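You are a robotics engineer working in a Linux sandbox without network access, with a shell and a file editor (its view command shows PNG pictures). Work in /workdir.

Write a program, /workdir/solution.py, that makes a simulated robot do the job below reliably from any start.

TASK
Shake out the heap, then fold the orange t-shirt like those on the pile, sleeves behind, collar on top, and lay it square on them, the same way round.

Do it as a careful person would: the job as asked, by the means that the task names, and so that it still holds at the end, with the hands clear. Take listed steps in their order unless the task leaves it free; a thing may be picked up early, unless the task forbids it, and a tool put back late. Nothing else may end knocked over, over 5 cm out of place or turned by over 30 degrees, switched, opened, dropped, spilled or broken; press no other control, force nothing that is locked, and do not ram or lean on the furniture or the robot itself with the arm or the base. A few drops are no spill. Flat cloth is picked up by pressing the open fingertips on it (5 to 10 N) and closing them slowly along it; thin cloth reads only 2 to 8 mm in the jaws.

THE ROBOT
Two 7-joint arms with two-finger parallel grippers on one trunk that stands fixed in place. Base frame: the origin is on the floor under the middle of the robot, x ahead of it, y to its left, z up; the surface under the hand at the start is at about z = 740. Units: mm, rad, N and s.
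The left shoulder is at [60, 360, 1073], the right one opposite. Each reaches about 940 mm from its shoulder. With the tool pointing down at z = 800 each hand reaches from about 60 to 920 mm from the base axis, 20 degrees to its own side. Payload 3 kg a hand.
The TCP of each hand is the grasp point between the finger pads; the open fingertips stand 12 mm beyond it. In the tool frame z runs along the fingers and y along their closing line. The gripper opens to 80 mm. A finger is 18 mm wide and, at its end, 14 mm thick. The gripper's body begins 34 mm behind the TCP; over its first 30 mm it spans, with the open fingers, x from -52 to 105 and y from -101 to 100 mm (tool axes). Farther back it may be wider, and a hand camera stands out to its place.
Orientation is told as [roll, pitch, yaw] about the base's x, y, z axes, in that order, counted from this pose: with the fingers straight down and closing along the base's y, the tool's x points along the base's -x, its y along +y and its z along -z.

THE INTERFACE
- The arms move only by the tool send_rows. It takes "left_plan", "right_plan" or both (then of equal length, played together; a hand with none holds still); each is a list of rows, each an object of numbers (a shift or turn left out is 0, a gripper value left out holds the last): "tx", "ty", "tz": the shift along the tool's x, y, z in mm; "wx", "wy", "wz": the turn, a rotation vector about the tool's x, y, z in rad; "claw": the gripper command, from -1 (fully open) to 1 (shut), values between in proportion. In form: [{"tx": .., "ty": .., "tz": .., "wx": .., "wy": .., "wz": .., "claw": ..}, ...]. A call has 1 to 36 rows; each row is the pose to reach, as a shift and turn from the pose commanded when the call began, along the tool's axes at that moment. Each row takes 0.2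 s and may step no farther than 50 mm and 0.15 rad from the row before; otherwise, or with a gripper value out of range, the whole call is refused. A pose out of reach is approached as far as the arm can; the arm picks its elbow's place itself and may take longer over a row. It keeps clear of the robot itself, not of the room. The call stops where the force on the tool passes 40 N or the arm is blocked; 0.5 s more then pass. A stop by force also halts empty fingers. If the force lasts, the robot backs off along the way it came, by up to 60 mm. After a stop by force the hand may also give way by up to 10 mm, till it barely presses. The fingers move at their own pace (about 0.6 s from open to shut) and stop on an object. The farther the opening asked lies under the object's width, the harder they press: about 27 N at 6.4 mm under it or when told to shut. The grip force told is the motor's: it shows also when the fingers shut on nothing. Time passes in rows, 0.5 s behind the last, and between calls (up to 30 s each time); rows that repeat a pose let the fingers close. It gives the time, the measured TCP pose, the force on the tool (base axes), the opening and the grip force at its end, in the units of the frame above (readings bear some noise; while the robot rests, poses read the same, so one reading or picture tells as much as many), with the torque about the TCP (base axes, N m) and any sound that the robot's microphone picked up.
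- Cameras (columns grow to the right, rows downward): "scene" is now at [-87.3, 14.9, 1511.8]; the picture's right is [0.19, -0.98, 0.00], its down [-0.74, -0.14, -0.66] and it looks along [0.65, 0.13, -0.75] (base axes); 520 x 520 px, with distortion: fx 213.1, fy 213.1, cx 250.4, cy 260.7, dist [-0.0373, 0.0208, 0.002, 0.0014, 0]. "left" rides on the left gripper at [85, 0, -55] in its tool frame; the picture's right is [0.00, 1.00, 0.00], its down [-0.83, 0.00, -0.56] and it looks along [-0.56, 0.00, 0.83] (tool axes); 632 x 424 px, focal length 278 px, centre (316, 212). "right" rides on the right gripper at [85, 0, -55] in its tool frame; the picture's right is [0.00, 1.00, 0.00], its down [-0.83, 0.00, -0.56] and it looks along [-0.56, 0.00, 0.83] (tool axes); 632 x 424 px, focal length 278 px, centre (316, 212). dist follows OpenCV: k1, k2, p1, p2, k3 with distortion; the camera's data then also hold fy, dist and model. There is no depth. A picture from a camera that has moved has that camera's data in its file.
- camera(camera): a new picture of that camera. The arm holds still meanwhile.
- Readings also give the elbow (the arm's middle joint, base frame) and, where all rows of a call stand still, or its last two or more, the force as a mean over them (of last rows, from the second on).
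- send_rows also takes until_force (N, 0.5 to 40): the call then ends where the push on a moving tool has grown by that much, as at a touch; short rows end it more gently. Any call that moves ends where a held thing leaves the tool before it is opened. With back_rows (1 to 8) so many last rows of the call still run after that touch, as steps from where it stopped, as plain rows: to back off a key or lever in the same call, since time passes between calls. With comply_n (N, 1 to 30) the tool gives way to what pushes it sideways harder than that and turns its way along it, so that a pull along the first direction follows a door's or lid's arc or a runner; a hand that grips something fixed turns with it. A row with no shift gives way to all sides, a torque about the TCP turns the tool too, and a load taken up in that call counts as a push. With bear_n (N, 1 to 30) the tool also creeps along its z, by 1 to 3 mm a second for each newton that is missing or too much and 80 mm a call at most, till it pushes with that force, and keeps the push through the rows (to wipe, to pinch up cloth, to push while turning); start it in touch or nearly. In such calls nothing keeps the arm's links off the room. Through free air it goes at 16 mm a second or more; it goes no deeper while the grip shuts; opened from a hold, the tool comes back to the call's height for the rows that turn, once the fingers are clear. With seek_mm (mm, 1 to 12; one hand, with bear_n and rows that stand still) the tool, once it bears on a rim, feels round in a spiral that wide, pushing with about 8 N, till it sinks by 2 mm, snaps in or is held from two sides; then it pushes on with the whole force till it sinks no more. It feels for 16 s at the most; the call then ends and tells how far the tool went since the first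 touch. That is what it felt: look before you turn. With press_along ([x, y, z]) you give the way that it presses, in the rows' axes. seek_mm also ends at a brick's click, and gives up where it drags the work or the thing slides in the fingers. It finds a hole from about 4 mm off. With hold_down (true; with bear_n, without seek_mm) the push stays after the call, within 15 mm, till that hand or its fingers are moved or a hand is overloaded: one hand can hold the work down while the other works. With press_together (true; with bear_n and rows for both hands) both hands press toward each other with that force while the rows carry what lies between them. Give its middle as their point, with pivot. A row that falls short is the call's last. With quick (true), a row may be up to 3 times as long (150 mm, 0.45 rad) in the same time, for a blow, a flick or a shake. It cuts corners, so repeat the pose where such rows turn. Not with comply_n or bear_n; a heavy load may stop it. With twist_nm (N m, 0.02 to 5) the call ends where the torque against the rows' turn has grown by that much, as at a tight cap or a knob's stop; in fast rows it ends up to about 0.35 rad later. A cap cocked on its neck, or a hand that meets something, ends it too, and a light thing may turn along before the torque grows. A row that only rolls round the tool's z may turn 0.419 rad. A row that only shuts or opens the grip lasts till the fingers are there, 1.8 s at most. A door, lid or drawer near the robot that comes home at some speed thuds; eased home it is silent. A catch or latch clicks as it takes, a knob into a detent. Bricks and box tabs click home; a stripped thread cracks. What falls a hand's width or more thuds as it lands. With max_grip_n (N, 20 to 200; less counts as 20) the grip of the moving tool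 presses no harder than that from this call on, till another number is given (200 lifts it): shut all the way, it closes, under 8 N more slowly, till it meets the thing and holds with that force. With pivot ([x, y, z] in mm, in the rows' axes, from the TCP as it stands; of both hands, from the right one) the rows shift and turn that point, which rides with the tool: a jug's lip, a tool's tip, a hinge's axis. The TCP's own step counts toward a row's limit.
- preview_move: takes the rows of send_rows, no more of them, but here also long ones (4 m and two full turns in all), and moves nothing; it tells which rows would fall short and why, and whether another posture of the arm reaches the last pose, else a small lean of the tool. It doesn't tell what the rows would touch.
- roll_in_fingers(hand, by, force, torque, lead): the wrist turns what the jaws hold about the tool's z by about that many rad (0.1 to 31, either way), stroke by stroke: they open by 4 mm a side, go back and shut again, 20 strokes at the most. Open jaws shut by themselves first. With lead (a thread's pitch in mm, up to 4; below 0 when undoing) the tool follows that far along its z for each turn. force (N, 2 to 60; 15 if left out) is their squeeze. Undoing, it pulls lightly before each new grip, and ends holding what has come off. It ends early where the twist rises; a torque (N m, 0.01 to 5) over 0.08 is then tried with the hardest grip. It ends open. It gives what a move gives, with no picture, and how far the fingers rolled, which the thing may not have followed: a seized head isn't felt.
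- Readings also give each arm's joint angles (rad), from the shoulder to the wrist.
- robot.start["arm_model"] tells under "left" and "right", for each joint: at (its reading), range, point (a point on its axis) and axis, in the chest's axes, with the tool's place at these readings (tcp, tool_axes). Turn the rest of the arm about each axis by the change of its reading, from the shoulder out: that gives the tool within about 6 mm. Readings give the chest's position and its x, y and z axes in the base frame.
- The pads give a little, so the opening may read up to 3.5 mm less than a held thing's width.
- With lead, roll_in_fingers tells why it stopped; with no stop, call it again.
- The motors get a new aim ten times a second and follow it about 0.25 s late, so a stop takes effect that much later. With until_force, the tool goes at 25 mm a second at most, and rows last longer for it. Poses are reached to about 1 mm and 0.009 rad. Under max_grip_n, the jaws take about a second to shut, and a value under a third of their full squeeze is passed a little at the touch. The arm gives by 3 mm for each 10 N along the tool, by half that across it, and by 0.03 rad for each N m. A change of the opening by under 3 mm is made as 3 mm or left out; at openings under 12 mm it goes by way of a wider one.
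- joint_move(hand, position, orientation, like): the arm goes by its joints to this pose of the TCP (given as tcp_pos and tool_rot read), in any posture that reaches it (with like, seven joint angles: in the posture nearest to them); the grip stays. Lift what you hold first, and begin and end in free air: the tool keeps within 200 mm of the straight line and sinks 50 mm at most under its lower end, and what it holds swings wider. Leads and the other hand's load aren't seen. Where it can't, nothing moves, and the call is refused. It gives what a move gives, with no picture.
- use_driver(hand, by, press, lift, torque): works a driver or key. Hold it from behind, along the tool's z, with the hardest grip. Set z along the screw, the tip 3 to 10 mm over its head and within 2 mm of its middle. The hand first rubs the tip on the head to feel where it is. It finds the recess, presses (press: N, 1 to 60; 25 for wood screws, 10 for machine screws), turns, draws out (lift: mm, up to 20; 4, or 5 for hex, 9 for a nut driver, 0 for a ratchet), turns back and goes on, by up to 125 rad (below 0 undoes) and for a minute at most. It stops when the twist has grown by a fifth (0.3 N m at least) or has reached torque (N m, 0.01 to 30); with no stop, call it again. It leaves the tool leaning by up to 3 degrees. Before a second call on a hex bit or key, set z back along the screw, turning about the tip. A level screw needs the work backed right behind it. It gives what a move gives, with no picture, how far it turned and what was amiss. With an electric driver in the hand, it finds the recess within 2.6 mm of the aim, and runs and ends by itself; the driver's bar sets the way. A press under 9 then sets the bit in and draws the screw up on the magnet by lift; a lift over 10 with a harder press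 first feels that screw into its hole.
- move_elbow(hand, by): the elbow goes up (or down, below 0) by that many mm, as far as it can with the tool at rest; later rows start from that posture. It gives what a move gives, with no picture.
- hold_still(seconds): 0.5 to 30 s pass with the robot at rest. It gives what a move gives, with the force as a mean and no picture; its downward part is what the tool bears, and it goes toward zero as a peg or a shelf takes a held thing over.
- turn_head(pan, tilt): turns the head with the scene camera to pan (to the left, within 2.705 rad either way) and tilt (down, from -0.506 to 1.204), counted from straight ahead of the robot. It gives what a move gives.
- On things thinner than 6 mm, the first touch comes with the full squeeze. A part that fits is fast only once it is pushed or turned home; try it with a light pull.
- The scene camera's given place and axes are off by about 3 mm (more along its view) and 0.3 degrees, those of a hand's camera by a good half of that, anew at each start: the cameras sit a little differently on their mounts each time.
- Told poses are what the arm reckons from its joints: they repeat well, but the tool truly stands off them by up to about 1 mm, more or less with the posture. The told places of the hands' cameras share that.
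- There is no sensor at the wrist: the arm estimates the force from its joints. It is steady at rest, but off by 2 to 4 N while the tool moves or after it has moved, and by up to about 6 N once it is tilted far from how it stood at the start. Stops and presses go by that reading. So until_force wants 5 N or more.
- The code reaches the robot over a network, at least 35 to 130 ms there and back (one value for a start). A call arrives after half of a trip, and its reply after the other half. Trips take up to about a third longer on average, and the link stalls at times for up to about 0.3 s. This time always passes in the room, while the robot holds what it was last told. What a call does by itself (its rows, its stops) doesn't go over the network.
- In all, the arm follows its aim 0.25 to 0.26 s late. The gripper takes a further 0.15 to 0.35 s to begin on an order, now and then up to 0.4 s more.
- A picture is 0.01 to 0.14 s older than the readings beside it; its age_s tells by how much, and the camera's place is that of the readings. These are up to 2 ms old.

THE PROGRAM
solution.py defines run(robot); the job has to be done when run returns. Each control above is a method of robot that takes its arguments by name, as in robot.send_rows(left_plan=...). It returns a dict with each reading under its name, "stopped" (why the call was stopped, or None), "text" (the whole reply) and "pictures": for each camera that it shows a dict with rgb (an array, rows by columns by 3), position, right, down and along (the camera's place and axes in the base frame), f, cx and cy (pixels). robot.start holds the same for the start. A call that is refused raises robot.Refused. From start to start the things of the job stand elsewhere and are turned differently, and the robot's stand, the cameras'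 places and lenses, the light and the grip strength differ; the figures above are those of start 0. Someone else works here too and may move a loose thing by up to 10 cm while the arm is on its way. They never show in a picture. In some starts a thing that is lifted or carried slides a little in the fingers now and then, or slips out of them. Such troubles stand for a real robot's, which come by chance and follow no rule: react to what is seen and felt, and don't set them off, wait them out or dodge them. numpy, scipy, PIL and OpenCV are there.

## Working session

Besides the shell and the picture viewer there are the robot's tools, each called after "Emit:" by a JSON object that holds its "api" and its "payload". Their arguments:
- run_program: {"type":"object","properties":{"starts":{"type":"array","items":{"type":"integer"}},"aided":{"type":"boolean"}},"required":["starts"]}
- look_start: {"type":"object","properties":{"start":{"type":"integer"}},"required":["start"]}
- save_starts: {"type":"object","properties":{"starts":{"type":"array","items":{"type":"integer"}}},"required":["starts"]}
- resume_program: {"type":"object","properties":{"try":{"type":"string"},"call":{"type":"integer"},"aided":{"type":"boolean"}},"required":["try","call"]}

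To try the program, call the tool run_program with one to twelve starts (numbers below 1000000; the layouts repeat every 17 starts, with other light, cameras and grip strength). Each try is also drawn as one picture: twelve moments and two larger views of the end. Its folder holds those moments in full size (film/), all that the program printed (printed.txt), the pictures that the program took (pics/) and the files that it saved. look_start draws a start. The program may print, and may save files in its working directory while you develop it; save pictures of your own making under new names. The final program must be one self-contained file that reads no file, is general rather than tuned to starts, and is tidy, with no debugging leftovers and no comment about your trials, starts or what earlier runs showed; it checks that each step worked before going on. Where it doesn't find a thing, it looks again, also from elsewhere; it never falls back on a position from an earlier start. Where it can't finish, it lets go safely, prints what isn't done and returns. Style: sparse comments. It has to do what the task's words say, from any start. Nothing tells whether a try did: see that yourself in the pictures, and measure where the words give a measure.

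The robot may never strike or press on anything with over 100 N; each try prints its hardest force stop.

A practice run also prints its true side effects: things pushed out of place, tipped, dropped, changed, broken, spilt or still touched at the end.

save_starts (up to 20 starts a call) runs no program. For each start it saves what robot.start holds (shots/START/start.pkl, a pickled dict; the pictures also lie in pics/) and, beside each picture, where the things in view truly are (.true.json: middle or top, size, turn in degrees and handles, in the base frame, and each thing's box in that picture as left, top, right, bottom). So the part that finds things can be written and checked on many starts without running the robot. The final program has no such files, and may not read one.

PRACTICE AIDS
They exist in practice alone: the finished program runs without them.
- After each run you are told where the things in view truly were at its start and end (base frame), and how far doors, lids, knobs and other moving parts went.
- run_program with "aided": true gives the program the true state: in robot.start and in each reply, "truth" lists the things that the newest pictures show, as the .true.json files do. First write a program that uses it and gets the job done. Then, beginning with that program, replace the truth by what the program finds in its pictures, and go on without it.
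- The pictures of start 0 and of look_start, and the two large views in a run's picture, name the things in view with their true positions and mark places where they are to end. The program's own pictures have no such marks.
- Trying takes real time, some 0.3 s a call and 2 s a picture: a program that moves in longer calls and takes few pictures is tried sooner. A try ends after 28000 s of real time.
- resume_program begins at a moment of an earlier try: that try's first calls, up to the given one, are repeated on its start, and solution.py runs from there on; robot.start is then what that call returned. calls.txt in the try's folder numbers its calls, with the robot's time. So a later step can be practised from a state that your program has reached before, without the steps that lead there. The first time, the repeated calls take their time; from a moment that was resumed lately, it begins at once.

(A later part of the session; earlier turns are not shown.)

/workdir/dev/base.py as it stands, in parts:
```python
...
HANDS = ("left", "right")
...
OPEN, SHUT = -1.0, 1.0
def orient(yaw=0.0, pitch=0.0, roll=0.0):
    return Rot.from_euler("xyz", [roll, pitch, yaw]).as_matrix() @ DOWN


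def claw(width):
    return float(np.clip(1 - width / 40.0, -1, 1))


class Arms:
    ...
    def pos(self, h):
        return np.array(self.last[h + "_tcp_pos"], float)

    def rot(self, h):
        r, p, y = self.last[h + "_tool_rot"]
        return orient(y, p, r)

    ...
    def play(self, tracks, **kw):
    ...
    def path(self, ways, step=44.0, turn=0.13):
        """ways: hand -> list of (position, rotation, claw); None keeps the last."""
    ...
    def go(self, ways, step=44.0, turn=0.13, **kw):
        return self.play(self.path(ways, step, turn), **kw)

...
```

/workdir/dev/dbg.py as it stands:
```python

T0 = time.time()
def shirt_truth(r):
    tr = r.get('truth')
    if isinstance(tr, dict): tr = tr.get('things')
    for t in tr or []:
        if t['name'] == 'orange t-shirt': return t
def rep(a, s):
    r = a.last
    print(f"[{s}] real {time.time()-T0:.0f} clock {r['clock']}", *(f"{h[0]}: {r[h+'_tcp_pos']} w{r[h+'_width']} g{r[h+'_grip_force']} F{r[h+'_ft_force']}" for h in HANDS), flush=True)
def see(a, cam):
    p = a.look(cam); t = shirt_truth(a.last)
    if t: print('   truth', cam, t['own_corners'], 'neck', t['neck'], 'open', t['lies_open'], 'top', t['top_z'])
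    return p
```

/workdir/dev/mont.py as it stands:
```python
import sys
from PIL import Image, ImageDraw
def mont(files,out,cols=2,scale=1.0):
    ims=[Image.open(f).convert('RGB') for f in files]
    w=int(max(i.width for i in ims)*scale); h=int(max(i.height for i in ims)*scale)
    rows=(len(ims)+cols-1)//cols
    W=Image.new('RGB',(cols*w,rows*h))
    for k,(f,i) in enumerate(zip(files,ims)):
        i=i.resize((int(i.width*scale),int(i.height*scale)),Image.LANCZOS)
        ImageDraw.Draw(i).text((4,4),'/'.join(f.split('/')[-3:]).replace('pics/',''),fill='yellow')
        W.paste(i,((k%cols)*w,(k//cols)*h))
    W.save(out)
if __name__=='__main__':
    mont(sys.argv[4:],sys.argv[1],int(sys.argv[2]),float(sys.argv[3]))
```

Emit:
{"api": "run_program", "payload": {"starts": [0,3,11], "aided": true}}

```text
start 0: the program ran to its end; ended at 20 s after 12 calls; force stops 0; side effects: tee is still touched; picture: runs/004_start0/film.png
truly, at the start (base frame, mm): orange t-shirt middle [534.0, 140.0, 772.0], its own corners (two of the hem, then the upper outer ends) [[456.0, 155.0, 741.0], [528.0, 145.0, 741.0], [558.0, 33.0, 741.0], [499.0, 228.0, 741.0]], the middle of its top edge [610.0, 98.0, 745.0], 21% lying open; folded orange t-shirt middle [546.0, 414.0, 771.0], turned -113.0 degrees; folded orange t-shirt middle [541.0, 412.0, 750.0], turned -116.0 degrees; honey jar middle [411.0, -295.0, 777.0], turned 0.0 degrees; jam jar middle [411.0, -371.0, 777.0], turned 0.0 degrees; gift crate middle [610.0, -485.0, 763.0], turned -90.0 degrees
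truly, at the end (base frame, mm): orange t-shirt middle [558.0, 112.0, 1139.0], its own corners (two of the hem, then the upper outer ends) [[564.0, 241.0, 941.0], [543.0, -56.0, 969.0], [560.0, -96.0, 1241.0], [561.0, 323.0, 1248.0]], the middle of its top edge [568.0, 114.0, 1123.0], 17% lying open
[down] real 8 clock 4.2 l: [497.1, 232.9, 760.0] w44.9 g0.1 F[0.3, -1.3, -0.7] r: [567.7, 41.4, 759.8] w44.9 g0.1 F[1.9, 2.7, -2.6]
   truth left [[456.0, 155.0, 741.0], [528.0, 145.0, 741.0], [558.0, 34.0, 741.0], [500.0, 228.0, 741.0]] neck [610.0, 98.0, 745.0] open 0.21 top 843.0
   truth right [[456.0, 155.0, 741.0], [528.0, 145.0, 741.0], [558.0, 34.0, 741.0], [500.0, 228.0, 741.0]] neck [610.0, 98.0, 745.0] open 0.21 top 843.0
[bear] real 22 clock 5.9 l: [498.3, 232.8, 754.0] w44.7 g0.1 F[-2.0, -1.6, 7.1] r: [568.3, 41.8, 754.1] w45.1 g0.8 F[1.4, 1.3, 7.6]
clock: 5.9
left_tcp_pos: [498.3, 232.8, 754.0]
left_tool_rot: [0.008, 0.0, -1.568]
left_ft_force: [-2.0, -1.6, 7.1]
left_mean force: [-1.38, -1.55, 3.64]
left_ft_torque: [0.18, -0.2, 0.18]
left_width: 44.7
left_grip_force: 0.1
left_joint angles: [0.215, 0.454, 0.045, 2.494, -0.117, 0.19, -1.197]
left_elbow: [267.0, 311.0, 1321.0]
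right_tcp_pos: [568.3, 41.8, 754.1]
right_tool_rot: [0.003, 0.0, 1.5
[shut] real 98 clock 14.9 l: [498.8, 232.6, 754.2] w6.3 g4.0 F[-1.3, -1.9, 6.7] r: [568.2, 42.8, 754.2] w6.5 g3.3 F[1.9, 2.5, 7.1]
   truth left [[456.0, 155.0, 741.0], [528.0, 145.0, 741.0], [568.0, 36.0, 745.0], [500.0, 226.0, 752.0]] neck [611.0, 98.0, 745.0] open 0.19 top 839.0
   truth right [[456.0, 155.0, 741.0], [528.0, 145.0, 741.0], [568.0, 36.0, 745.0], [500.0, 226.0, 752.0]] neck [611.0, 98.0, 745.0] open 0.19 top 839.0
[lift] real 130 clock 18.5 l: [560.0, 299.6, 1246.1] w3.6 g27.3 F[0.7, -2.5, -1.0] r: [562.9, -60.0, 1245.7] w4.4 g27.2 F[1.1, 2.7, -2.5]
   truth scene [[569.0, 245.0, 930.0], [564.0, -47.0, 962.0], [562.0, -67.0, 1236.0], [560.0, 292.0, 1244.0]] neck [608.0, 99.0, 1105.0] open 0.21 top 1256.0
[stretch] real 135 clock 19.5 l: [560.4, 329.7, 1249.8] w3.6 g27.4 F[0.7, -1.0, -0.5] r: [560.9, -89.8, 1250.1] w4.4 g26.7 F[1.2, 1.7, -1.0]
   truth scene [[549.0, 242.0, 941.0], [542.0, -57.0, 969.0], [560.0, -96.0, 1241.0], [561.0, 323.0, 1248.0]] neck [572.0, 114.0, 1124.0] open 0.17 top 1261.0
   truth left [[560.0, 241.0, 941.0], [541.0, -55.0, 969.0], [560.0, -96.0, 1241.0], [561.0, 323.0, 1248.0]] neck [573.0, 114.0, 1124.0] open 0.17 top 1261.0

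start 3: the program ran to its end; ended at 20 s after 12 calls; force stops 0; side effects: tee is still touched; picture: runs/004_start3/film.png
truly, at the start (base frame, mm): orange t-shirt middle [514.0, 79.0, 772.0], its own corners (two of the hem, then the upper outer ends) [[436.0, 67.0, 741.0], [507.0, 82.0, 741.0], [573.0, -14.0, 741.0], [452.0, 151.0, 741.0]], the middle of its top edge [600.0, 65.0, 745.0], 21% lying open; honey jar middle [411.0, -345.0, 777.0], turned 0.0 degrees; folded orange t-shirt middle [644.0, 292.0, 771.0], turned -111.0 degrees; folded orange t-shirt middle [639.0, 288.0, 750.0], turned -113.0 degrees; jam jar middle [411.0, -421.0, 777.0], turned 0.0 degrees
truly, at the end (base frame, mm): orange t-shirt middle [555.0, 112.0, 1136.0], its own corners (two of the hem, then the upper outer ends) [[552.0, 236.0, 930.0], [534.0, -57.0, 966.0], [559.0, -102.0, 1237.0], [559.0, 316.0, 1230.0]], the middle of its top edge [580.0, 123.0, 1132.0], 20% lying open
[down] real 7 clock 4.1 l: [448.8, 155.5, 759.5] w45.1 g0.0 F[1.6, 0.9, 0.0] r: [580.5, -3.0, 759.8] w45.1 g0.0 F[0.3, 2.6, 2.9]
   truth left [[436.0, 67.0, 741.0], [507.0, 82.0, 741.0], [572.0, -13.0, 741.0], [452.0, 151.0, 741.0]] neck [600.0, 65.0, 745.0] open 0.2 top 844.0
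   truth right [[436.0, 67.0, 741.0], [507.0, 82.0, 741.0], [572.0, -13.0, 741.0], [452.0, 151.0, 741.0]] neck [600.0, 65.0, 745.0] open 0.2 top 844.0
[bear] real 23 clock 5.8 l: [449.6, 155.0, 756.9] w44.7 g0.1 F[-0.4, 0.3, 5.4] r: [579.5, -2.8, 755.3] w45.1 g0.1 F[0.6, 2.3, 2.0]
clock: 5.8
left_tcp_pos: [449.6, 155.0, 756.9]
left_tool_rot: [0.009, 0.0, -1.571]
left_ft_force: [-0.4, 0.3, 5.4]
left_mean force: [0.3, 0.25, 3.99]
left_ft_torque: [0.06, -0.12, 0.19]
left_width: 44.7
left_grip_force: 0.1
left_joint angles: [0.405, 0.422, 0.051, 2.55, -0.145, 0.166, -0.976]
left_elbow: [245.9, 275.2, 1327.9]
right_tcp_pos: [579.5, -2.8, 755.3]
right_tool_rot: [-0.003, 0.004, 1.5
[shut] real 106 clock 15.4 l: [450.3, 154.6, 756.8] w6.6 g4.4 F[1.9, -0.4, 6.8] r: [580.0, -2.2, 753.8] w3.5 g26.8 F[0.5, 0.4, 6.9]
   truth left [[436.0, 67.0, 741.0], [507.0, 82.0, 741.0], [581.0, -14.0, 741.0], [448.0, 141.0, 741.0]] neck [602.0, 70.0, 745.0] open 0.2 top 843.0
   truth right [[436.0, 67.0, 741.0], [507.0, 82.0, 741.0], [581.0, -14.0, 741.0], [448.0, 141.0, 741.0]] neck [602.0, 70.0, 745.0] open 0.2 top 843.0
[lift] real 136 clock 18.9 l: [562.5, 300.2, 1245.7] w3.7 g27.4 F[0.1, -1.1, -0.1] r: [561.3, -60.2, 1246.7] w3.5 g26.2 F[0.4, 0.1, 0.0]
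   truth scene [[565.0, 242.0, 918.0], [543.0, -53.0, 961.0], [561.0, -73.0, 1233.0], [561.0, 286.0, 1226.0]] neck [620.0, 99.0, 1120.0] open 0.22 top 1258.0
[stretch] real 142 clock 19.8 l: [559.7, 328.7, 1249.0] w3.7 g27.0 F[1.9, -0.6, -2.0] r: [560.0, -89.7, 1249.7] w3.5 g27.0 F[0.8, 2.9, 0.9]
   truth scene [[538.0, 236.0, 931.0], [543.0, -60.0, 965.0], [560.0, -102.0, 1237.0], [559.0, 315.0, 1230.0]] neck [585.0, 122.0, 1131.0] open 0.21 top 1262.0
   truth left [[546.0, 236.0, 930.0], [536.0, -59.0, 966.0], [559.0, -102.0, 1237.0], [559.0, 316.0, 1230.0]] neck [580.0, 123.0, 1131.0] open 0.2 top 1262.0

start 11: the program ran to its end; ended at 16 s after 12 calls; force stops 0; side effects: tee is still touched; picture: runs/004_start11/film.png
truly, at the start (base frame, mm): orange t-shirt middle [564.0, 153.0, 772.0], its own corners (two of the hem, then the upper outer ends) [[485.0, 159.0, 741.0], [558.0, 157.0, 741.0], [599.0, 48.0, 741.0], [521.0, 237.0, 741.0]], the middle of its top edge [644.0, 119.0, 745.0], 21% lying open; folded orange t-shirt middle [614.0, 395.0, 771.0], turned -79.0 degrees; folded orange t-shirt middle [616.0, 393.0, 750.0], turned -82.0 degrees; honey jar middle [411.0, -295.0, 777.0], turned 0.0 degrees; jam jar middle [411.0, -371.0, 777.0], turned 0.0 degrees; gift crate middle [610.0, -485.0, 763.0], turned -90.0 degrees
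truly, at the end (base frame, mm): orange t-shirt middle [555.0, 111.0, 1139.0], its own corners (two of the hem, then the upper outer ends) [[559.0, 241.0, 942.0], [553.0, -58.0, 972.0], [560.0, -98.0, 1241.0], [560.0, 321.0, 1247.0]], the middle of its top edge [562.0, 113.0, 1124.0], 17% lying open
[down] real 7 clock 4.1 l: [519.3, 241.8, 759.5] w44.9 g0.1 F[0.7, 0.3, -0.9] r: [608.6, 57.2, 760.2] w44.9 g0.0 F[0.7, 0.2, -0.3]
   truth left [[485.0, 159.0, 741.0], [558.0, 157.0, 741.0], [599.0, 49.0, 741.0], [521.0, 236.0, 741.0]] neck [644.0, 119.0, 745.0] open 0.2 top 846.0
   truth right [[485.0, 159.0, 741.0], [558.0, 157.0, 741.0], [599.0, 49.0, 741.0], [521.0, 236.0, 741.0]] neck [644.0, 119.0, 745.0] open 0.2 top 846.0
[bear] real 23 clock 6.0 l: [520.0, 241.7, 755.0] w44.7 g0.1 F[-1.2, 0.9, 8.0] r: [608.5, 57.9, 754.2] w44.9 g0.0 F[-0.3, 1.9, 5.7]
clock: 6.0
left_tcp_pos: [520.0, 241.7, 755.0]
left_tool_rot: [0.011, 0.0, -1.572]
left_ft_force: [-1.2, 0.9, 8.0]
left_mean force: [-0.47, 0.66, 5.28]
left_ft_torque: [-0.06, -0.21, 0.03]
left_width: 44.7
left_grip_force: 0.1
left_joint angles: [0.199, 0.475, 0.038, 2.438, -0.093, 0.22, -1.25]
left_elbow: [273.1, 314.0, 1316.1]
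right_tcp_pos: [608.5, 57.9, 754.2]
right_tool_rot: [0.0, -0.003, 1.5
[shut] real 75 clock 10.8 l: [520.1, 241.6, 754.5] w3.6 g37.2 F[-0.2, 1.2, 9.1] r: [609.0, 58.8, 754.3] w4.0 g40.8 F[-2.7, 0.1, 7.7]
   truth left [[485.0, 159.0, 741.0], [558.0, 157.0, 741.0], [608.0, 51.0, 745.0], [520.0, 234.0, 752.0]] neck [645.0, 119.0, 745.0] open 0.19 top 842.0
   truth right [[485.0, 159.0, 741.0], [558.0, 157.0, 741.0], [608.0, 51.0, 745.0], [520.0, 234.0, 752.0]] neck [645.0, 119.0, 745.0] open 0.19 top 842.0
[lift] real 108 clock 14.3 l: [564.5, 298.7, 1246.3] w3.6 g37.2 F[0.5, 0.3, -0.7] r: [561.0, -60.2, 1244.6] w4.0 g40.9 F[1.0, -0.1, -2.4]
   truth scene [[568.0, 247.0, 932.0], [553.0, -50.0, 962.0], [561.0, -68.0, 1235.0], [565.0, 291.0, 1244.0]] neck [602.0, 99.0, 1105.0] open 0.2 top 1257.0
[stretch] real 118 clock 15.3 l: [559.6, 329.0, 1249.8] w3.6 g37.5 F[-0.3, -0.2, 0.0] r: [560.4, -89.7, 1250.4] w4.0 g40.4 F[-1.2, 0.5, -1.7]
   truth scene [[552.0, 242.0, 942.0], [544.0, -57.0, 971.0], [560.0, -98.0, 1241.0], [560.0, 321.0, 1247.0]] neck [565.0, 113.0, 1124.0] open 0.17 top 1261.0
   truth left [[559.0, 241.0, 943.0], [550.0, -58.0, 972.0], [560.0, -98.0, 1241.0], [560.0, 321.0, 1247.0]] neck [560.0, 113.0, 1123.0] open 0.18 top 1261.0
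```

```bash
cd /workdir; ls runs/004_start0/pics; python3 - <<'EOF'
from PIL import Image
import glob
fs=sorted(glob.glob('runs/004_start0/pics/*scene.png'))[1:]+sorted(glob.glob('runs/004_start3/pics/*scene.png'))[2:]
W=Image.new('RGB',(1800,600))
for i,f in enumerate(fs): W.paste(Image.open(f).crop((130,60,370,300)).resize((600,600),Image.LANCZOS),(600*i,0))
W.save('v/a.png')
EOF
python3 dev/mont.py v/m.png 3 1 $(ls runs/004_start0/pics/*{left,right}.png | grep -v 000_)
```

```text
000_left.json
000_left.png
000_right.json
000_right.png
000_scene.json
000_scene.png
002_left.json
002_left.png
003_right.json
003_right.png
008_left.json
008_left.png
009_right.json
009_right.png
011_scene.json
011_scene.png
013_scene.json
013_scene.png
014_left.json
014_left.png
```

View /workdir/v/a.png

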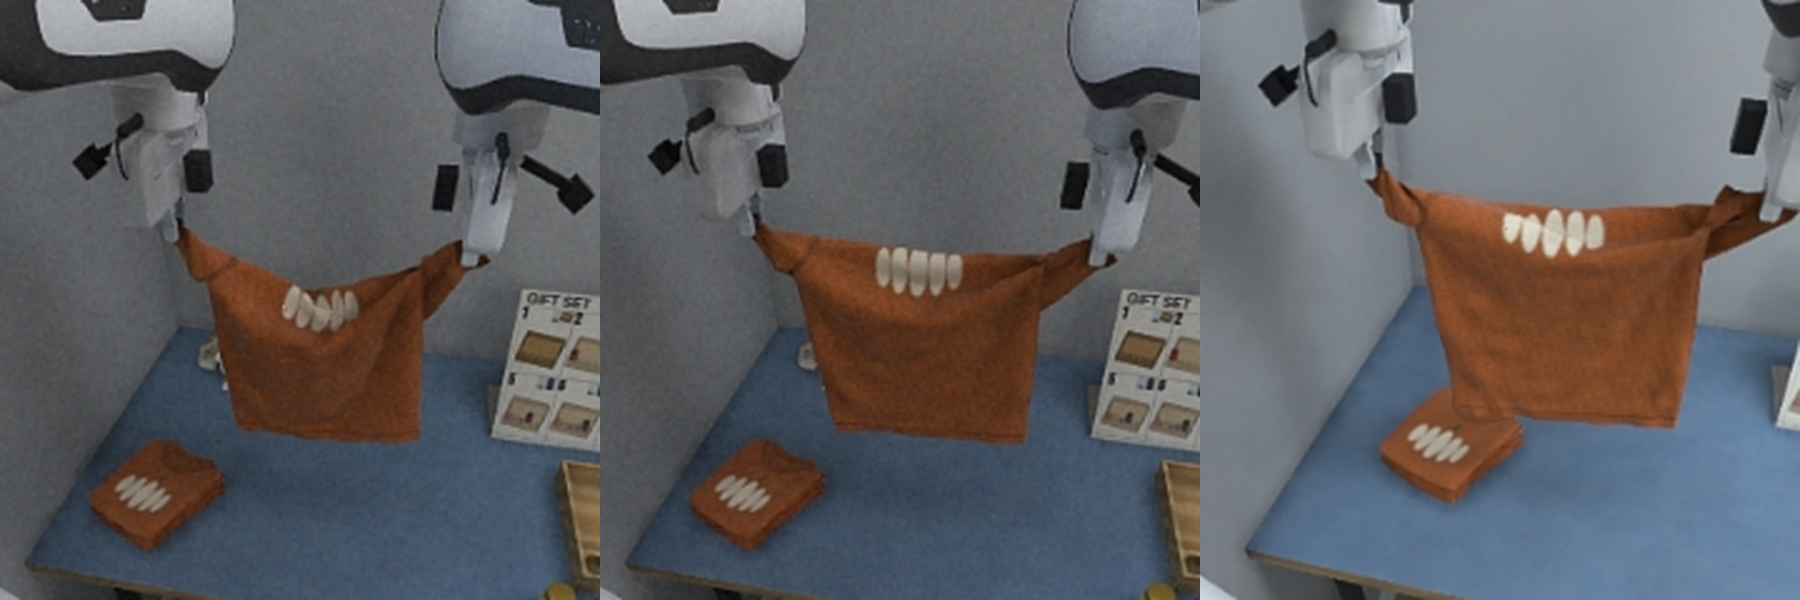

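View /workdir/v/m.png

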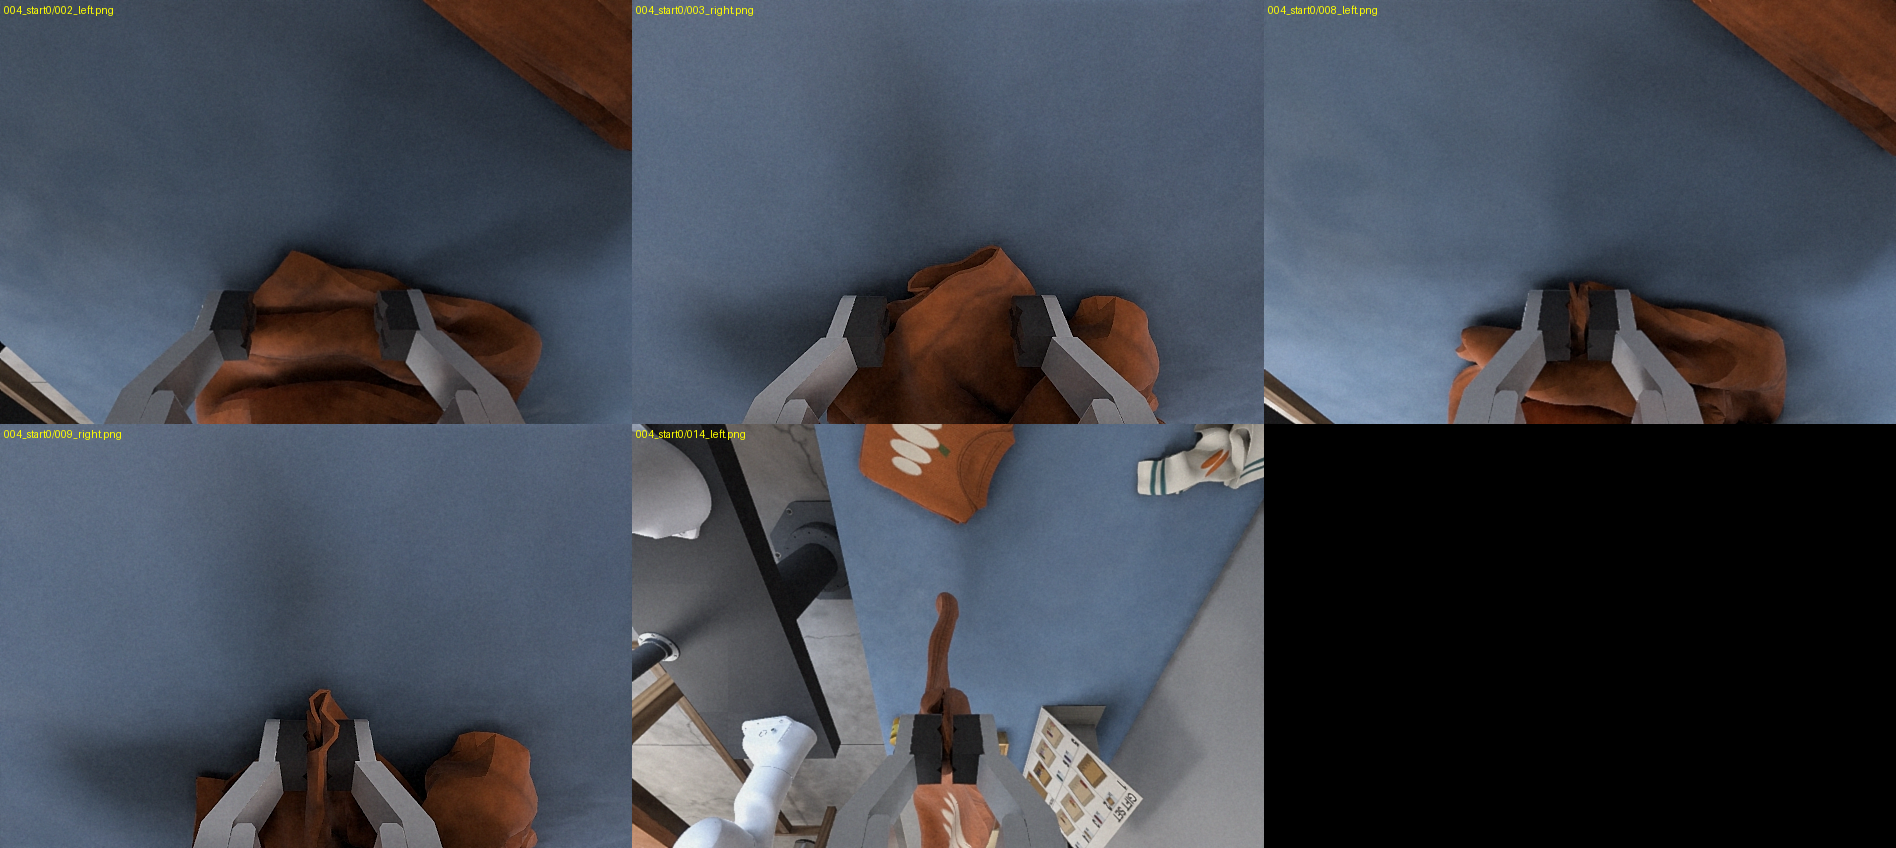

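```bash
cd /workdir; cat >> dev/base.py <<'EOF'


def project(pic, pts):
    d = np.asarray(pts, float) - pic["position"]
    z = np.maximum(d @ pic["along"], 1e-6)
    x, y = d @ pic["right"] / z, d @ pic["down"] / z
    if pic.get("dist") is not None:
        k1, k2, p1, p2, k3 = pic["dist"]
        r2 = np.minimum(x * x + y * y, 6.0)
        g = 1 + r2 * (k1 + r2 * (k2 + r2 * k3))
        x, y = (x * g + 2 * p1 * x * y + p2 * (r2 + 2 * x * x), y * g + p1 * (r2 + 2 * y * y) + 2 * p2 * x * y)
    return np.stack([pic["cx"] + pic["f"] * x, pic["cy"] + pic.get("fy", pic["f"]) * y], -1)
EOF
cat > dev/tv.py <<'EOF'
import sys, json, numpy as np, cv2
sys.path.insert(0,'/workdir/dev')
from base import project
def load(f):
    p=json.load(open(f[:-4]+'.json'))
    p={k:(np.array(v,float) if isinstance(v,list) else v) for k,v in p.items()}
    p['rgb']=cv2.imread(f)[:,:,::-1].copy(); return p
def top(f,z=743,x0=300,x1=1000,y0=-300,y1=500,s=1.0,grid=True):
    p=load(f)
    X,Y=np.meshgrid(np.arange(x1,x0,-1/s),np.arange(y1,y0,-1/s),indexing='ij')
    uv=project(p,np.stack([X,Y,np.full_like(X,z)],-1)).astype(np.float32)
    im=cv2.remap(p['rgb'],uv[...,0],uv[...,1],cv2.INTER_CUBIC)
    im=np.ascontiguousarray(np.clip(im*(140/np.percentile(p['rgb'],75)),0,255).astype(np.uint8))
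    if grid:
        for x in range(int(np.ceil(x0/100))*100,int(x1),100):
            for y in range(int(np.ceil(y0/100))*100,int(y1),100):
                cv2.drawMarker(im,(int((y1-y)*s),int((x1-x)*s)),(255,255,0),cv2.MARKER_CROSS,5)
            cv2.putText(im,str(x),(2,int((x1-x)*s)),0,0.35,(255,255,0))
        for y in range(int(np.ceil(y0/100))*100,int(y1),100): cv2.putText(im,str(y),(int((y1-y)*s),im.shape[0]-3),0,0.35,(255,255,0))
    cv2.putText(im,'/'.join(f.split('/')[-3:]).replace('pics/',''),(30,12),0,0.4,(255,255,255))
    return im
def sheet(ims,cols,out):
    h=max(i.shape[0] for i in ims); w=max(i.shape[1] for i in ims)
    W=np.zeros((((len(ims)+cols-1)//cols)*h,cols*w,3),np.uint8)
    for k,i in enumerate(ims): W[(k//cols)*h:(k//cols)*h+i.shape[0],(k%cols)*w:(k%cols)*w+i.shape[1]]=i
    cv2.imwrite(out,W[:,:,::-1])
if __name__=='__main__':
    out,cols,s,box=sys.argv[1],int(sys.argv[2]),float(sys.argv[3]),[float(v) for v in sys.argv[4].split(',')]
    sheet([top(f,box[4] if len(box)>4 else 743,*box[:4],s=s) for f in sys.argv[5:]],cols,out)
EOF
cat > dev/e3.py <<'EOF'

def run(robot):
    a = Arms(robot)
    RL, RR = orient(-math.pi/2), orient(math.pi/2)
    def both(x,z,half,y=20): return {'left':([x,y+half,z],RL),'right':([x,y-half,z],RR)}
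    def seq(*ps): return {h:[p[h] for p in ps] for h in HANDS}
    a.go(seq(both(620,1250,225))); rep(a,'wide'); see(a,'scene')
    ps=[both(620+dx,1250+dz,220) for dx,dz in [(40,60),(-40,-60),(40,60),(-40,-60),(0,0),(0,0)]]
    a.play({h:[(np.array(p[h][0],float),p[h][1],None) for p in ps] for h in HANDS},quick=True); rep(a,'shake'); see(a,'scene')
    a.go(seq(both(850,1100,220),both(850,1040,220),both(520,790,220),both(470,765,220))); rep(a,'lay'); see(a,'scene')
    a.go({h:[(None,None,claw(40))] for h in HANDS}); rep(a,'open')
    a.go({'left':[([470,260,850],),([660,20,1100],orient(0,0.6),OPEN)],'right':[([470,-220,850],),([450,-400,1100],)]}); rep(a,'up')
    see(a,'left'); see(a,'scene')
EOF
cat dev/base.py dev/dbg.py dev/e3.py > solution.py
```

```text
(no output)
```

Emit:
{"api": "resume_program", "payload": {"try": "runs/004_start0", "call": 12, "aided": true}}

```text
start 0: the program ran to its end; ended at 36 s after 10 calls; force stops 0; side effects: none; picture: runs/005_start0/film.png
truly, at the start (base frame, mm): orange t-shirt middle [534.0, 140.0, 772.0], its own corners (two of the hem, then the upper outer ends) [[456.0, 155.0, 741.0], [528.0, 145.0, 741.0], [558.0, 33.0, 741.0], [499.0, 228.0, 741.0]], the middle of its top edge [610.0, 98.0, 745.0], 21% lying open; folded orange t-shirt middle [546.0, 414.0, 771.0], turned -113.0 degrees; folded orange t-shirt middle [541.0, 412.0, 750.0], turned -116.0 degrees; honey jar middle [411.0, -295.0, 777.0], turned 0.0 degrees; jam jar middle [411.0, -371.0, 777.0], turned 0.0 degrees; gift crate middle [610.0, -485.0, 763.0], turned -90.0 degrees
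truly, at the end (base frame, mm): orange t-shirt middle [787.0, 24.0, 760.0], its own corners (two of the hem, then the upper outer ends) [[787.0, 135.0, 741.0], [796.0, -131.0, 750.0], [809.0, -192.0, 743.0], [783.0, 242.0, 752.0]], the middle of its top edge [829.0, 34.0, 757.0], 28% lying open; jam jar middle [411.0, -371.0, 777.0], turned 0.0 degrees; pillar candle middle [411.0, -447.0, 781.0], turned 0.0 degrees; honey jar middle [411.0, -295.0, 777.0], turned 0.0 degrees; tea tin middle [411.0, -523.0, 780.0], turned 0.0 degrees; cinnamon tin middle [411.0, -599.0, 782.0], turned 0.0 degrees; gift crate middle [610.0, -485.0, 763.0], turned -90.0 degrees
[wide] real 98 clock 21.0 l: [619.7, 243.3, 1250.0] w3.6 g28.0 F[-0.9, -4.4, 0.4] r: [620.6, -204.7, 1249.4] w4.4 g26.9 F[-0.3, 2.4, -2.1]
   truth scene [[639.0, 138.0, 951.0], [636.0, -157.0, 976.0], [620.0, -212.0, 1240.0], [621.0, 236.0, 1247.0]] neck [628.0, 16.0, 1137.0] open 0.15 top 1259.0
[shake] real 120 clock 24.8 l: [620.3, 241.4, 1249.4] w3.6 g26.9 F[0.5, -1.9, -1.6] r: [620.6, -200.4, 1248.7] w4.4 g27.0 F[1.6, 1.9, -3.4]
   truth scene [[659.0, 139.0, 950.0], [638.0, -154.0, 972.0], [619.0, -207.0, 1241.0], [620.0, 234.0, 1248.0]] neck [639.0, 18.0, 1135.0] open 0.17 top 1260.0
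[lay] real 135 clock 27.8 l: [808.0, 239.9, 1126.0] w3.6 g26.9 F[0.4, -3.2, 0.4] r: [799.3, -200.9, 1133.8] w4.4 g26.4 F[-0.3, 2.6, -1.5]
   truth scene [[801.0, 137.0, 824.0], [792.0, -162.0, 855.0], [799.0, -207.0, 1125.0], [809.0, 233.0, 1125.0]] neck [811.0, 15.0, 1014.0] open 0.15 top 1144.0
[open] real 148 clock 30.0 l: [808.0, 239.9, 1125.9] w39.7 g0.1 F[0.9, -3.4, 0.7] r: [799.1, -200.7, 1132.6] w40.3 g0.0 F[-0.5, 1.4, -0.5]
[up] real 152 clock 35.8 l: [641.1, 43.6, 1075.7] w79.6 g0.0 F[0.5, -2.5, -1.9] r: [451.5, -386.2, 1080.9] w40.3 g0.1 F[1.2, 2.1, -1.6]
   truth left [[787.0, 135.0, 741.0], [796.0, -131.0, 750.0], [809.0, -192.0, 743.0], [783.0, 242.0, 752.0]] neck [829.0, 34.0, 757.0] open 0.28 top 803.0
   truth scene [[787.0, 135.0, 741.0], [796.0, -131.0, 750.0], [809.0, -192.0, 743.0], [783.0, 242.0, 752.0]] neck [829.0, 34.0, 757.0] open 0.28 top 803.0
```

```bash
cd /workdir; ls runs/005*/pics
```

```text
015_left.json
015_left.png
018_scene.json
018_scene.png
020_scene.json
020_scene.png
022_scene.json
022_scene.png
026_left.json
026_left.png
027_scene.json
027_scene.png
```

```bash
cd /workdir; cat runs/005_start0/calls.txt | tail -12; cat > dev/e3.py <<'EOF'

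def run(robot):
    a = Arms(robot)
    RL, RR = orient(-math.pi/2), orient(math.pi/2)
    def both(x,z,half,y=0): return {'left':([x,y+half,z],RL),'right':([x,y-half,z],RR)}
    def seq(*ps): return {h:[p[h] for p in ps] for h in HANDS}
    r=a.go(seq(both(790,1100,220),both(790,1030,220),both(520,800,220),both(440,770,220))); rep(a,'lay'); print(r['text'][:150])
    a.go({h:[(None,None,claw(40))] for h in HANDS}); rep(a,'open')
    a.go({'left':[([440,240,850],),([640,60,1080],orient(0,0.4),OPEN)],'right':[([440,-230,850],),([450,-400,1100],None,OPEN)]}); rep(a,'up')
    see(a,'left'); see(a,'scene')
EOF
cat dev/base.py dev/dbg.py dev/e3.py > solution.py
```

```text
11 19.6 s camera
12 19.7 s camera
13 21.0 s send_rows
14 21.1 s camera
15 24.8 s send_rows
16 25.0 s camera
17 27.8 s send_rows
18 28.0 s camera
19 30.0 s send_rows
20 35.8 s send_rows
21 35.9 s camera
22 36.0 s camera
```

Emit:
{"api": "resume_program", "payload": {"try": "runs/004_start0", "call": 12, "aided": true}}

```text
start 0: the program ran to its end; ended at 30 s after 5 calls; force stops 0; side effects: none; picture: runs/006_start0/film.png
truly, at the start (base frame, mm): orange t-shirt middle [534.0, 140.0, 772.0], its own corners (two of the hem, then the upper outer ends) [[456.0, 155.0, 741.0], [528.0, 145.0, 741.0], [558.0, 33.0, 741.0], [499.0, 228.0, 741.0]], the middle of its top edge [610.0, 98.0, 745.0], 21% lying open; folded orange t-shirt middle [546.0, 414.0, 771.0], turned -113.0 degrees; folded orange t-shirt middle [541.0, 412.0, 750.0], turned -116.0 degrees; honey jar middle [411.0, -295.0, 777.0], turned 0.0 degrees; jam jar middle [411.0, -371.0, 777.0], turned 0.0 degrees; gift crate middle [610.0, -485.0, 763.0], turned -90.0 degrees
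truly, at the end (base frame, mm): orange t-shirt middle [522.0, -7.0, 747.0], its own corners (two of the hem, then the upper outer ends) [[720.0, 116.0, 750.0], [696.0, -184.0, 746.0], [437.0, -228.0, 745.0], [430.0, 213.0, 751.0]], the middle of its top edge [545.0, -2.0, 746.0], 68% lying open; jam jar middle [411.0, -371.0, 777.0], turned 0.0 degrees; pillar candle middle [411.0, -447.0, 781.0], turned 0.0 degrees; honey jar middle [411.0, -295.0, 777.0], turned 0.0 degrees; tea tin middle [411.0, -523.0, 780.0], turned 0.0 degrees; cinnamon tin middle [411.0, -599.0, 782.0], turned 0.0 degrees; gift crate middle [610.0, -485.0, 763.0], turned -90.0 degrees
[lay] real 28 clock 24.4 l: [439.6, 220.3, 770.2] w3.6 g27.5 F[-1.4, -1.8, -0.1] r: [439.8, -219.6, 769.6] w4.4 g27.1 F[1.4, 3.6, -1.2]
clock: 24.4
left_tcp_pos: [439.6, 220.3, 770.2]
left_tool_rot: [0.002, -0.002, -1.571]
left_ft_force: [-1.4, -1.8, -0.1]
left_ft_torque: [0.22, -0.14,
[open] real 35 clock 25.6 l: [439.9, 220.1, 770.4] w39.7 g0.1 F[-1.5, -1.5, -0.4] r: [440.0, -219.6, 769.7] w40.3 g0.1 F[1.9, 2.5, -1.4]
[up] real 44 clock 29.3 l: [640.4, 59.4, 1079.6] w79.6 g0.1 F[-0.6, -0.5, -0.7] r: [448.4, -400.9, 1099.5] w80.0 g0.1 F[-0.7, 2.9, -1.5]
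   truth left [[720.0, 116.0, 750.0], [696.0, -184.0, 746.0], [437.0, -228.0, 745.0], [430.0, 213.0, 751.0]] neck [545.0, -2.0, 746.0] open 0.68 top 768.0
   truth scene [[720.0, 116.0, 750.0], [696.0, -184.0, 746.0], [437.0, -228.0, 745.0], [430.0, 213.0, 751.0]] neck [545.0, -2.0, 746.0] open 0.68 top 768.0
```

```bash
cd /workdir; ls runs/006*/pics; python3 dev/tv.py v/a.png 1 1.4 300,950,-330,400 $(ls runs/006*/pics/*left.png | tail -1)
```

```text
016_left.json
016_left.png
021_left.json
021_left.png
022_scene.json
022_scene.png
```

View /workdir/v/a.png

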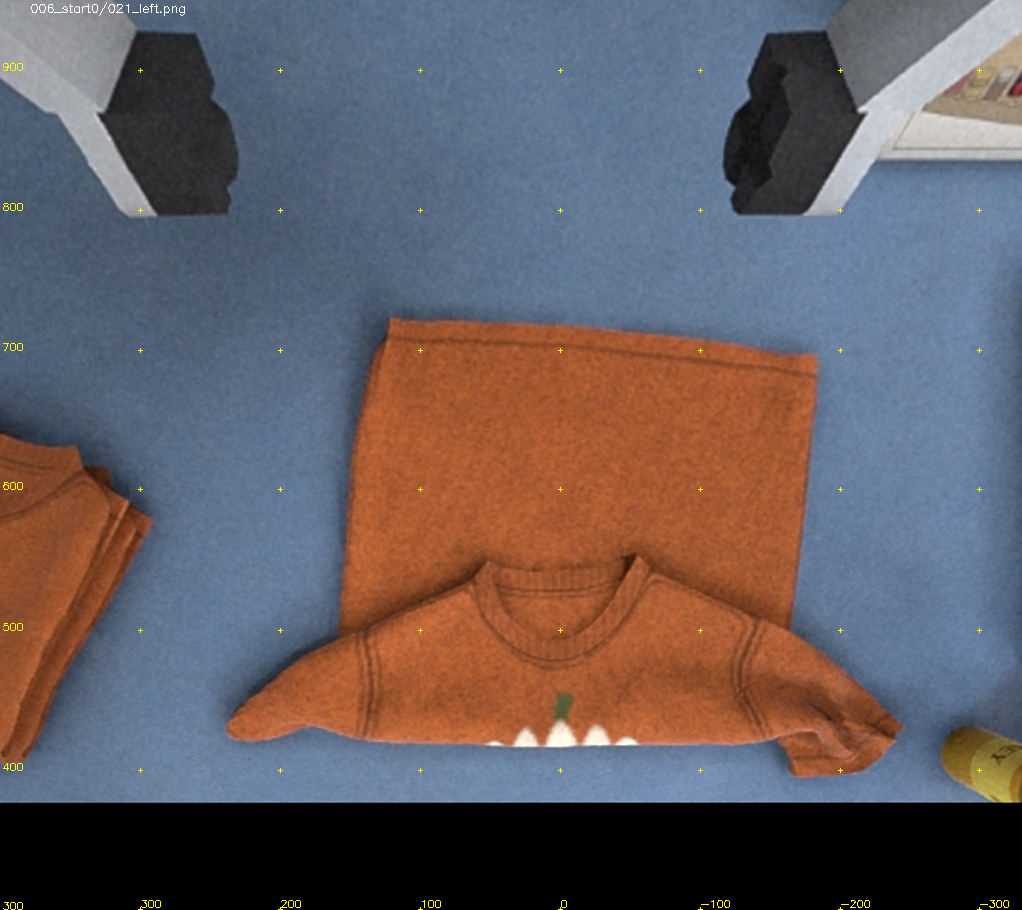

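```bash
cd /workdir; cat >> dev/dbg.py <<'EOF'

def P(x,y,z): return np.array([x,y,z],float)
def Z(p,z): return np.array([p[0],p[1],z],float)
def pinch(a, spec, width=35, force=7, z0=760, hover=830):
    w=claw(width)
    a.go({h:[(Z(p,max(hover,a.pos(h)[2]-1000)),R,w),(Z(p,z0),)] for h,(p,R) in spec.items()})
    a.play({h:[(a.pos(h),a.rot(h),w)]*4 for h in spec},bear_n=force); rep(a,'bear')
    a.play({h:[(a.pos(h),a.rot(h),c_) for c_ in list(np.linspace(w,1,5))] for h in spec},bear_n=force); rep(a,'shut')
def topview(a,x=640,y=60,h='left',z=1080,pitch=0.4):
    a.go({h:[(P(x,y,z),orient(0,pitch),OPEN)]}); return see(a,h)
EOF
cat > dev/e4.py <<'EOF'

def run(robot):
    a = Arms(robot)
    RL, RR = orient(-math.pi/2), orient(math.pi/2)
    def both(x,z,half,y=0): return {'left':([x,y+half,z],RL),'right':([x,y-half,z],RR)}
    def seq(*ps): return {h:[p[h] for p in ps] for h in HANDS}
    pinch(a,{'left':((711,103),RL),'right':((688,-170),RR)},width=35)
    see(a,'left'); see(a,'right')
    a.go(seq(both(690,800,135,-30),both(520,1000,135,0),both(450,1260,137,20))); rep(a,'lift'); see(a,'scene'); see(a,'left')
    ps=[both(450+dx,1260+dz,137,20) for dx,dz in [(40,50),(-40,-50),(40,50),(-40,-50),(0,0),(0,0)]]
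    a.play({h:[(np.array(p[h][0],float),p[h][1],None) for p in ps] for h in HANDS},quick=True); rep(a,'shake'); see(a,'scene')
    r=a.go(seq(both(330,1200,137,20),both(360,1130,137,20),both(720,800,137,20),both(790,765,137,20))); rep(a,'lay')
    a.go({h:[(None,None,claw(40))] for h in HANDS}); rep(a,'open')
    a.go({'left':[([790,170,850],),([640,60,1080],orient(0,0.4),OPEN)],'right':[([790,-140,850],),([450,-400,1100],None,OPEN)]}); rep(a,'up')
    see(a,'left')
EOF
cat dev/base.py dev/dbg.py dev/e4.py > solution.py
```

```text
(no output)
```

Emit:
{"api": "resume_program", "payload": {"try": "runs/006_start0", "call": 17, "aided": true}}

```text
start 0: the program ran to its end; ended at 59 s after 14 calls; force stops 0; side effects: none; picture: runs/007_start0/film.png
truly, at the start (base frame, mm): orange t-shirt middle [534.0, 140.0, 772.0], its own corners (two of the hem, then the upper outer ends) [[456.0, 155.0, 741.0], [528.0, 145.0, 741.0], [558.0, 33.0, 741.0], [499.0, 228.0, 741.0]], the middle of its top edge [610.0, 98.0, 745.0], 21% lying open; folded orange t-shirt middle [546.0, 414.0, 771.0], turned -113.0 degrees; folded orange t-shirt middle [541.0, 412.0, 750.0], turned -116.0 degrees; honey jar middle [411.0, -295.0, 777.0], turned 0.0 degrees; jam jar middle [411.0, -371.0, 777.0], turned 0.0 degrees; gift crate middle [610.0, -485.0, 763.0], turned -90.0 degrees
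truly, at the end (base frame, mm): orange t-shirt middle [585.0, 28.0, 744.0], its own corners (two of the hem, then the upper outer ends) [[808.0, 175.0, 747.0], [808.0, -130.0, 747.0], [500.0, -153.0, 744.0], [522.0, 190.0, 747.0]], the middle of its top edge [385.0, 29.0, 742.0], 95% lying open; jam jar middle [411.0, -371.0, 777.0], turned 0.0 degrees; pillar candle middle [411.0, -447.0, 781.0], turned 0.0 degrees; honey jar middle [411.0, -295.0, 777.0], turned 0.0 degrees; tea tin middle [411.0, -523.0, 780.0], turned 0.0 degrees; cinnamon tin middle [411.0, -599.0, 782.0], turned 0.0 degrees; gift crate middle [610.0, -485.0, 763.0], turned -90.0 degrees
[bear] real 67 clock 35.5 l: [711.7, 102.5, 754.3] w35.5 g0.1 F[-1.8, -2.0, 6.4] r: [689.8, -169.6, 754.1] w35.1 g1.1 F[-2.1, -0.1, 8.6]
[shut] real 89 clock 39.5 l: [711.9, 101.9, 754.1] w2.9 g27.1 F[-3.1, -1.7, 7.1] r: [689.8, -169.1, 754.2] w2.7 g23.0 F[0.2, -0.5, 6.1]
   truth left [[724.0, 118.0, 744.0], [691.0, -181.0, 746.0], [441.0, -229.0, 746.0], [444.0, 212.0, 751.0]] neck [554.0, -4.0, 746.0] open 0.67 top 767.0
   truth right [[724.0, 118.0, 744.0], [691.0, -181.0, 746.0], [441.0, -229.0, 746.0], [444.0, 212.0, 751.0]] neck [554.0, -4.0, 746.0] open 0.67 top 767.0
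[lift] real 116 clock 44.4 l: [451.6, 155.9, 1256.8] w2.9 g27.2 F[-0.8, -3.5, -0.6] r: [450.4, -117.9, 1256.0] w2.7 g23.6 F[1.1, 1.7, -0.6]
   truth scene [[463.0, 173.0, 1249.0], [451.0, -130.0, 1248.0], [478.0, -159.0, 912.0], [490.0, 195.0, 939.0]] neck [464.0, 28.0, 838.0] open 0.13 top 1257.0
   truth left [[463.0, 173.0, 1249.0], [451.0, -130.0, 1248.0], [471.0, -159.0, 911.0], [481.0, 198.0, 938.0]] neck [463.0, 27.0, 838.0] open 0.13 top 1257.0
[shake] real 133 clock 47.7 l: [449.6, 157.8, 1259.2] w2.7 g26.5 F[0.2, -0.2, -0.2] r: [449.7, -117.2, 1259.5] w2.7 g23.1 F[0.2, 2.1, -1.6]
   truth scene [[461.0, 174.0, 1252.0], [451.0, -129.0, 1252.0], [464.0, -155.0, 913.0], [482.0, 191.0, 930.0]] neck [446.0, 31.0, 837.0] open 0.14 top 1260.0
[lay] real 158 clock 52.7 l: [791.0, 155.9, 765.0] w2.7 g26.6 F[0.9, -3.4, -0.5] r: [790.5, -116.2, 765.2] w2.7 g24.3 F[-1.1, 2.3, -1.7]
[open] real 163 clock 53.9 l: [790.5, 156.9, 765.7] w39.9 g0.0 F[1.2, -2.8, -0.3] r: [790.4, -116.0, 766.6] w39.9 g0.0 F[-0.7, 2.0, -0.9]
[up] real 168 clock 58.3 l: [639.7, 59.3, 1079.5] w79.8 g0.1 F[-1.6, -1.5, -1.6] r: [451.4, -398.8, 1101.2] w79.8 g0.0 F[0.0, 2.2, -2.7]
   truth left [[808.0, 175.0, 747.0], [808.0, -130.0, 747.0], [500.0, -153.0, 744.0], [522.0, 190.0, 747.0]] neck [385.0, 29.0, 742.0] open 0.95 top 770.0
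```

```bash
cd /workdir; ls runs/007*/pics; python3 dev/tv.py v/a.png 1 1.4 300,950,-330,400 $(ls runs/007*/pics/*left.png | tail -1); python3 dev/mont.py v/m.png 3 1 $(ls runs/007*/pics/*.png | tail -7 | head -6)
```

```text
023_scene.json
023_scene.png
028_left.json
028_left.png
029_right.json
029_right.png
032_scene.json
032_scene.png
033_left.json
033_left.png
035_scene.json
035_scene.png
040_left.json
040_left.png
```

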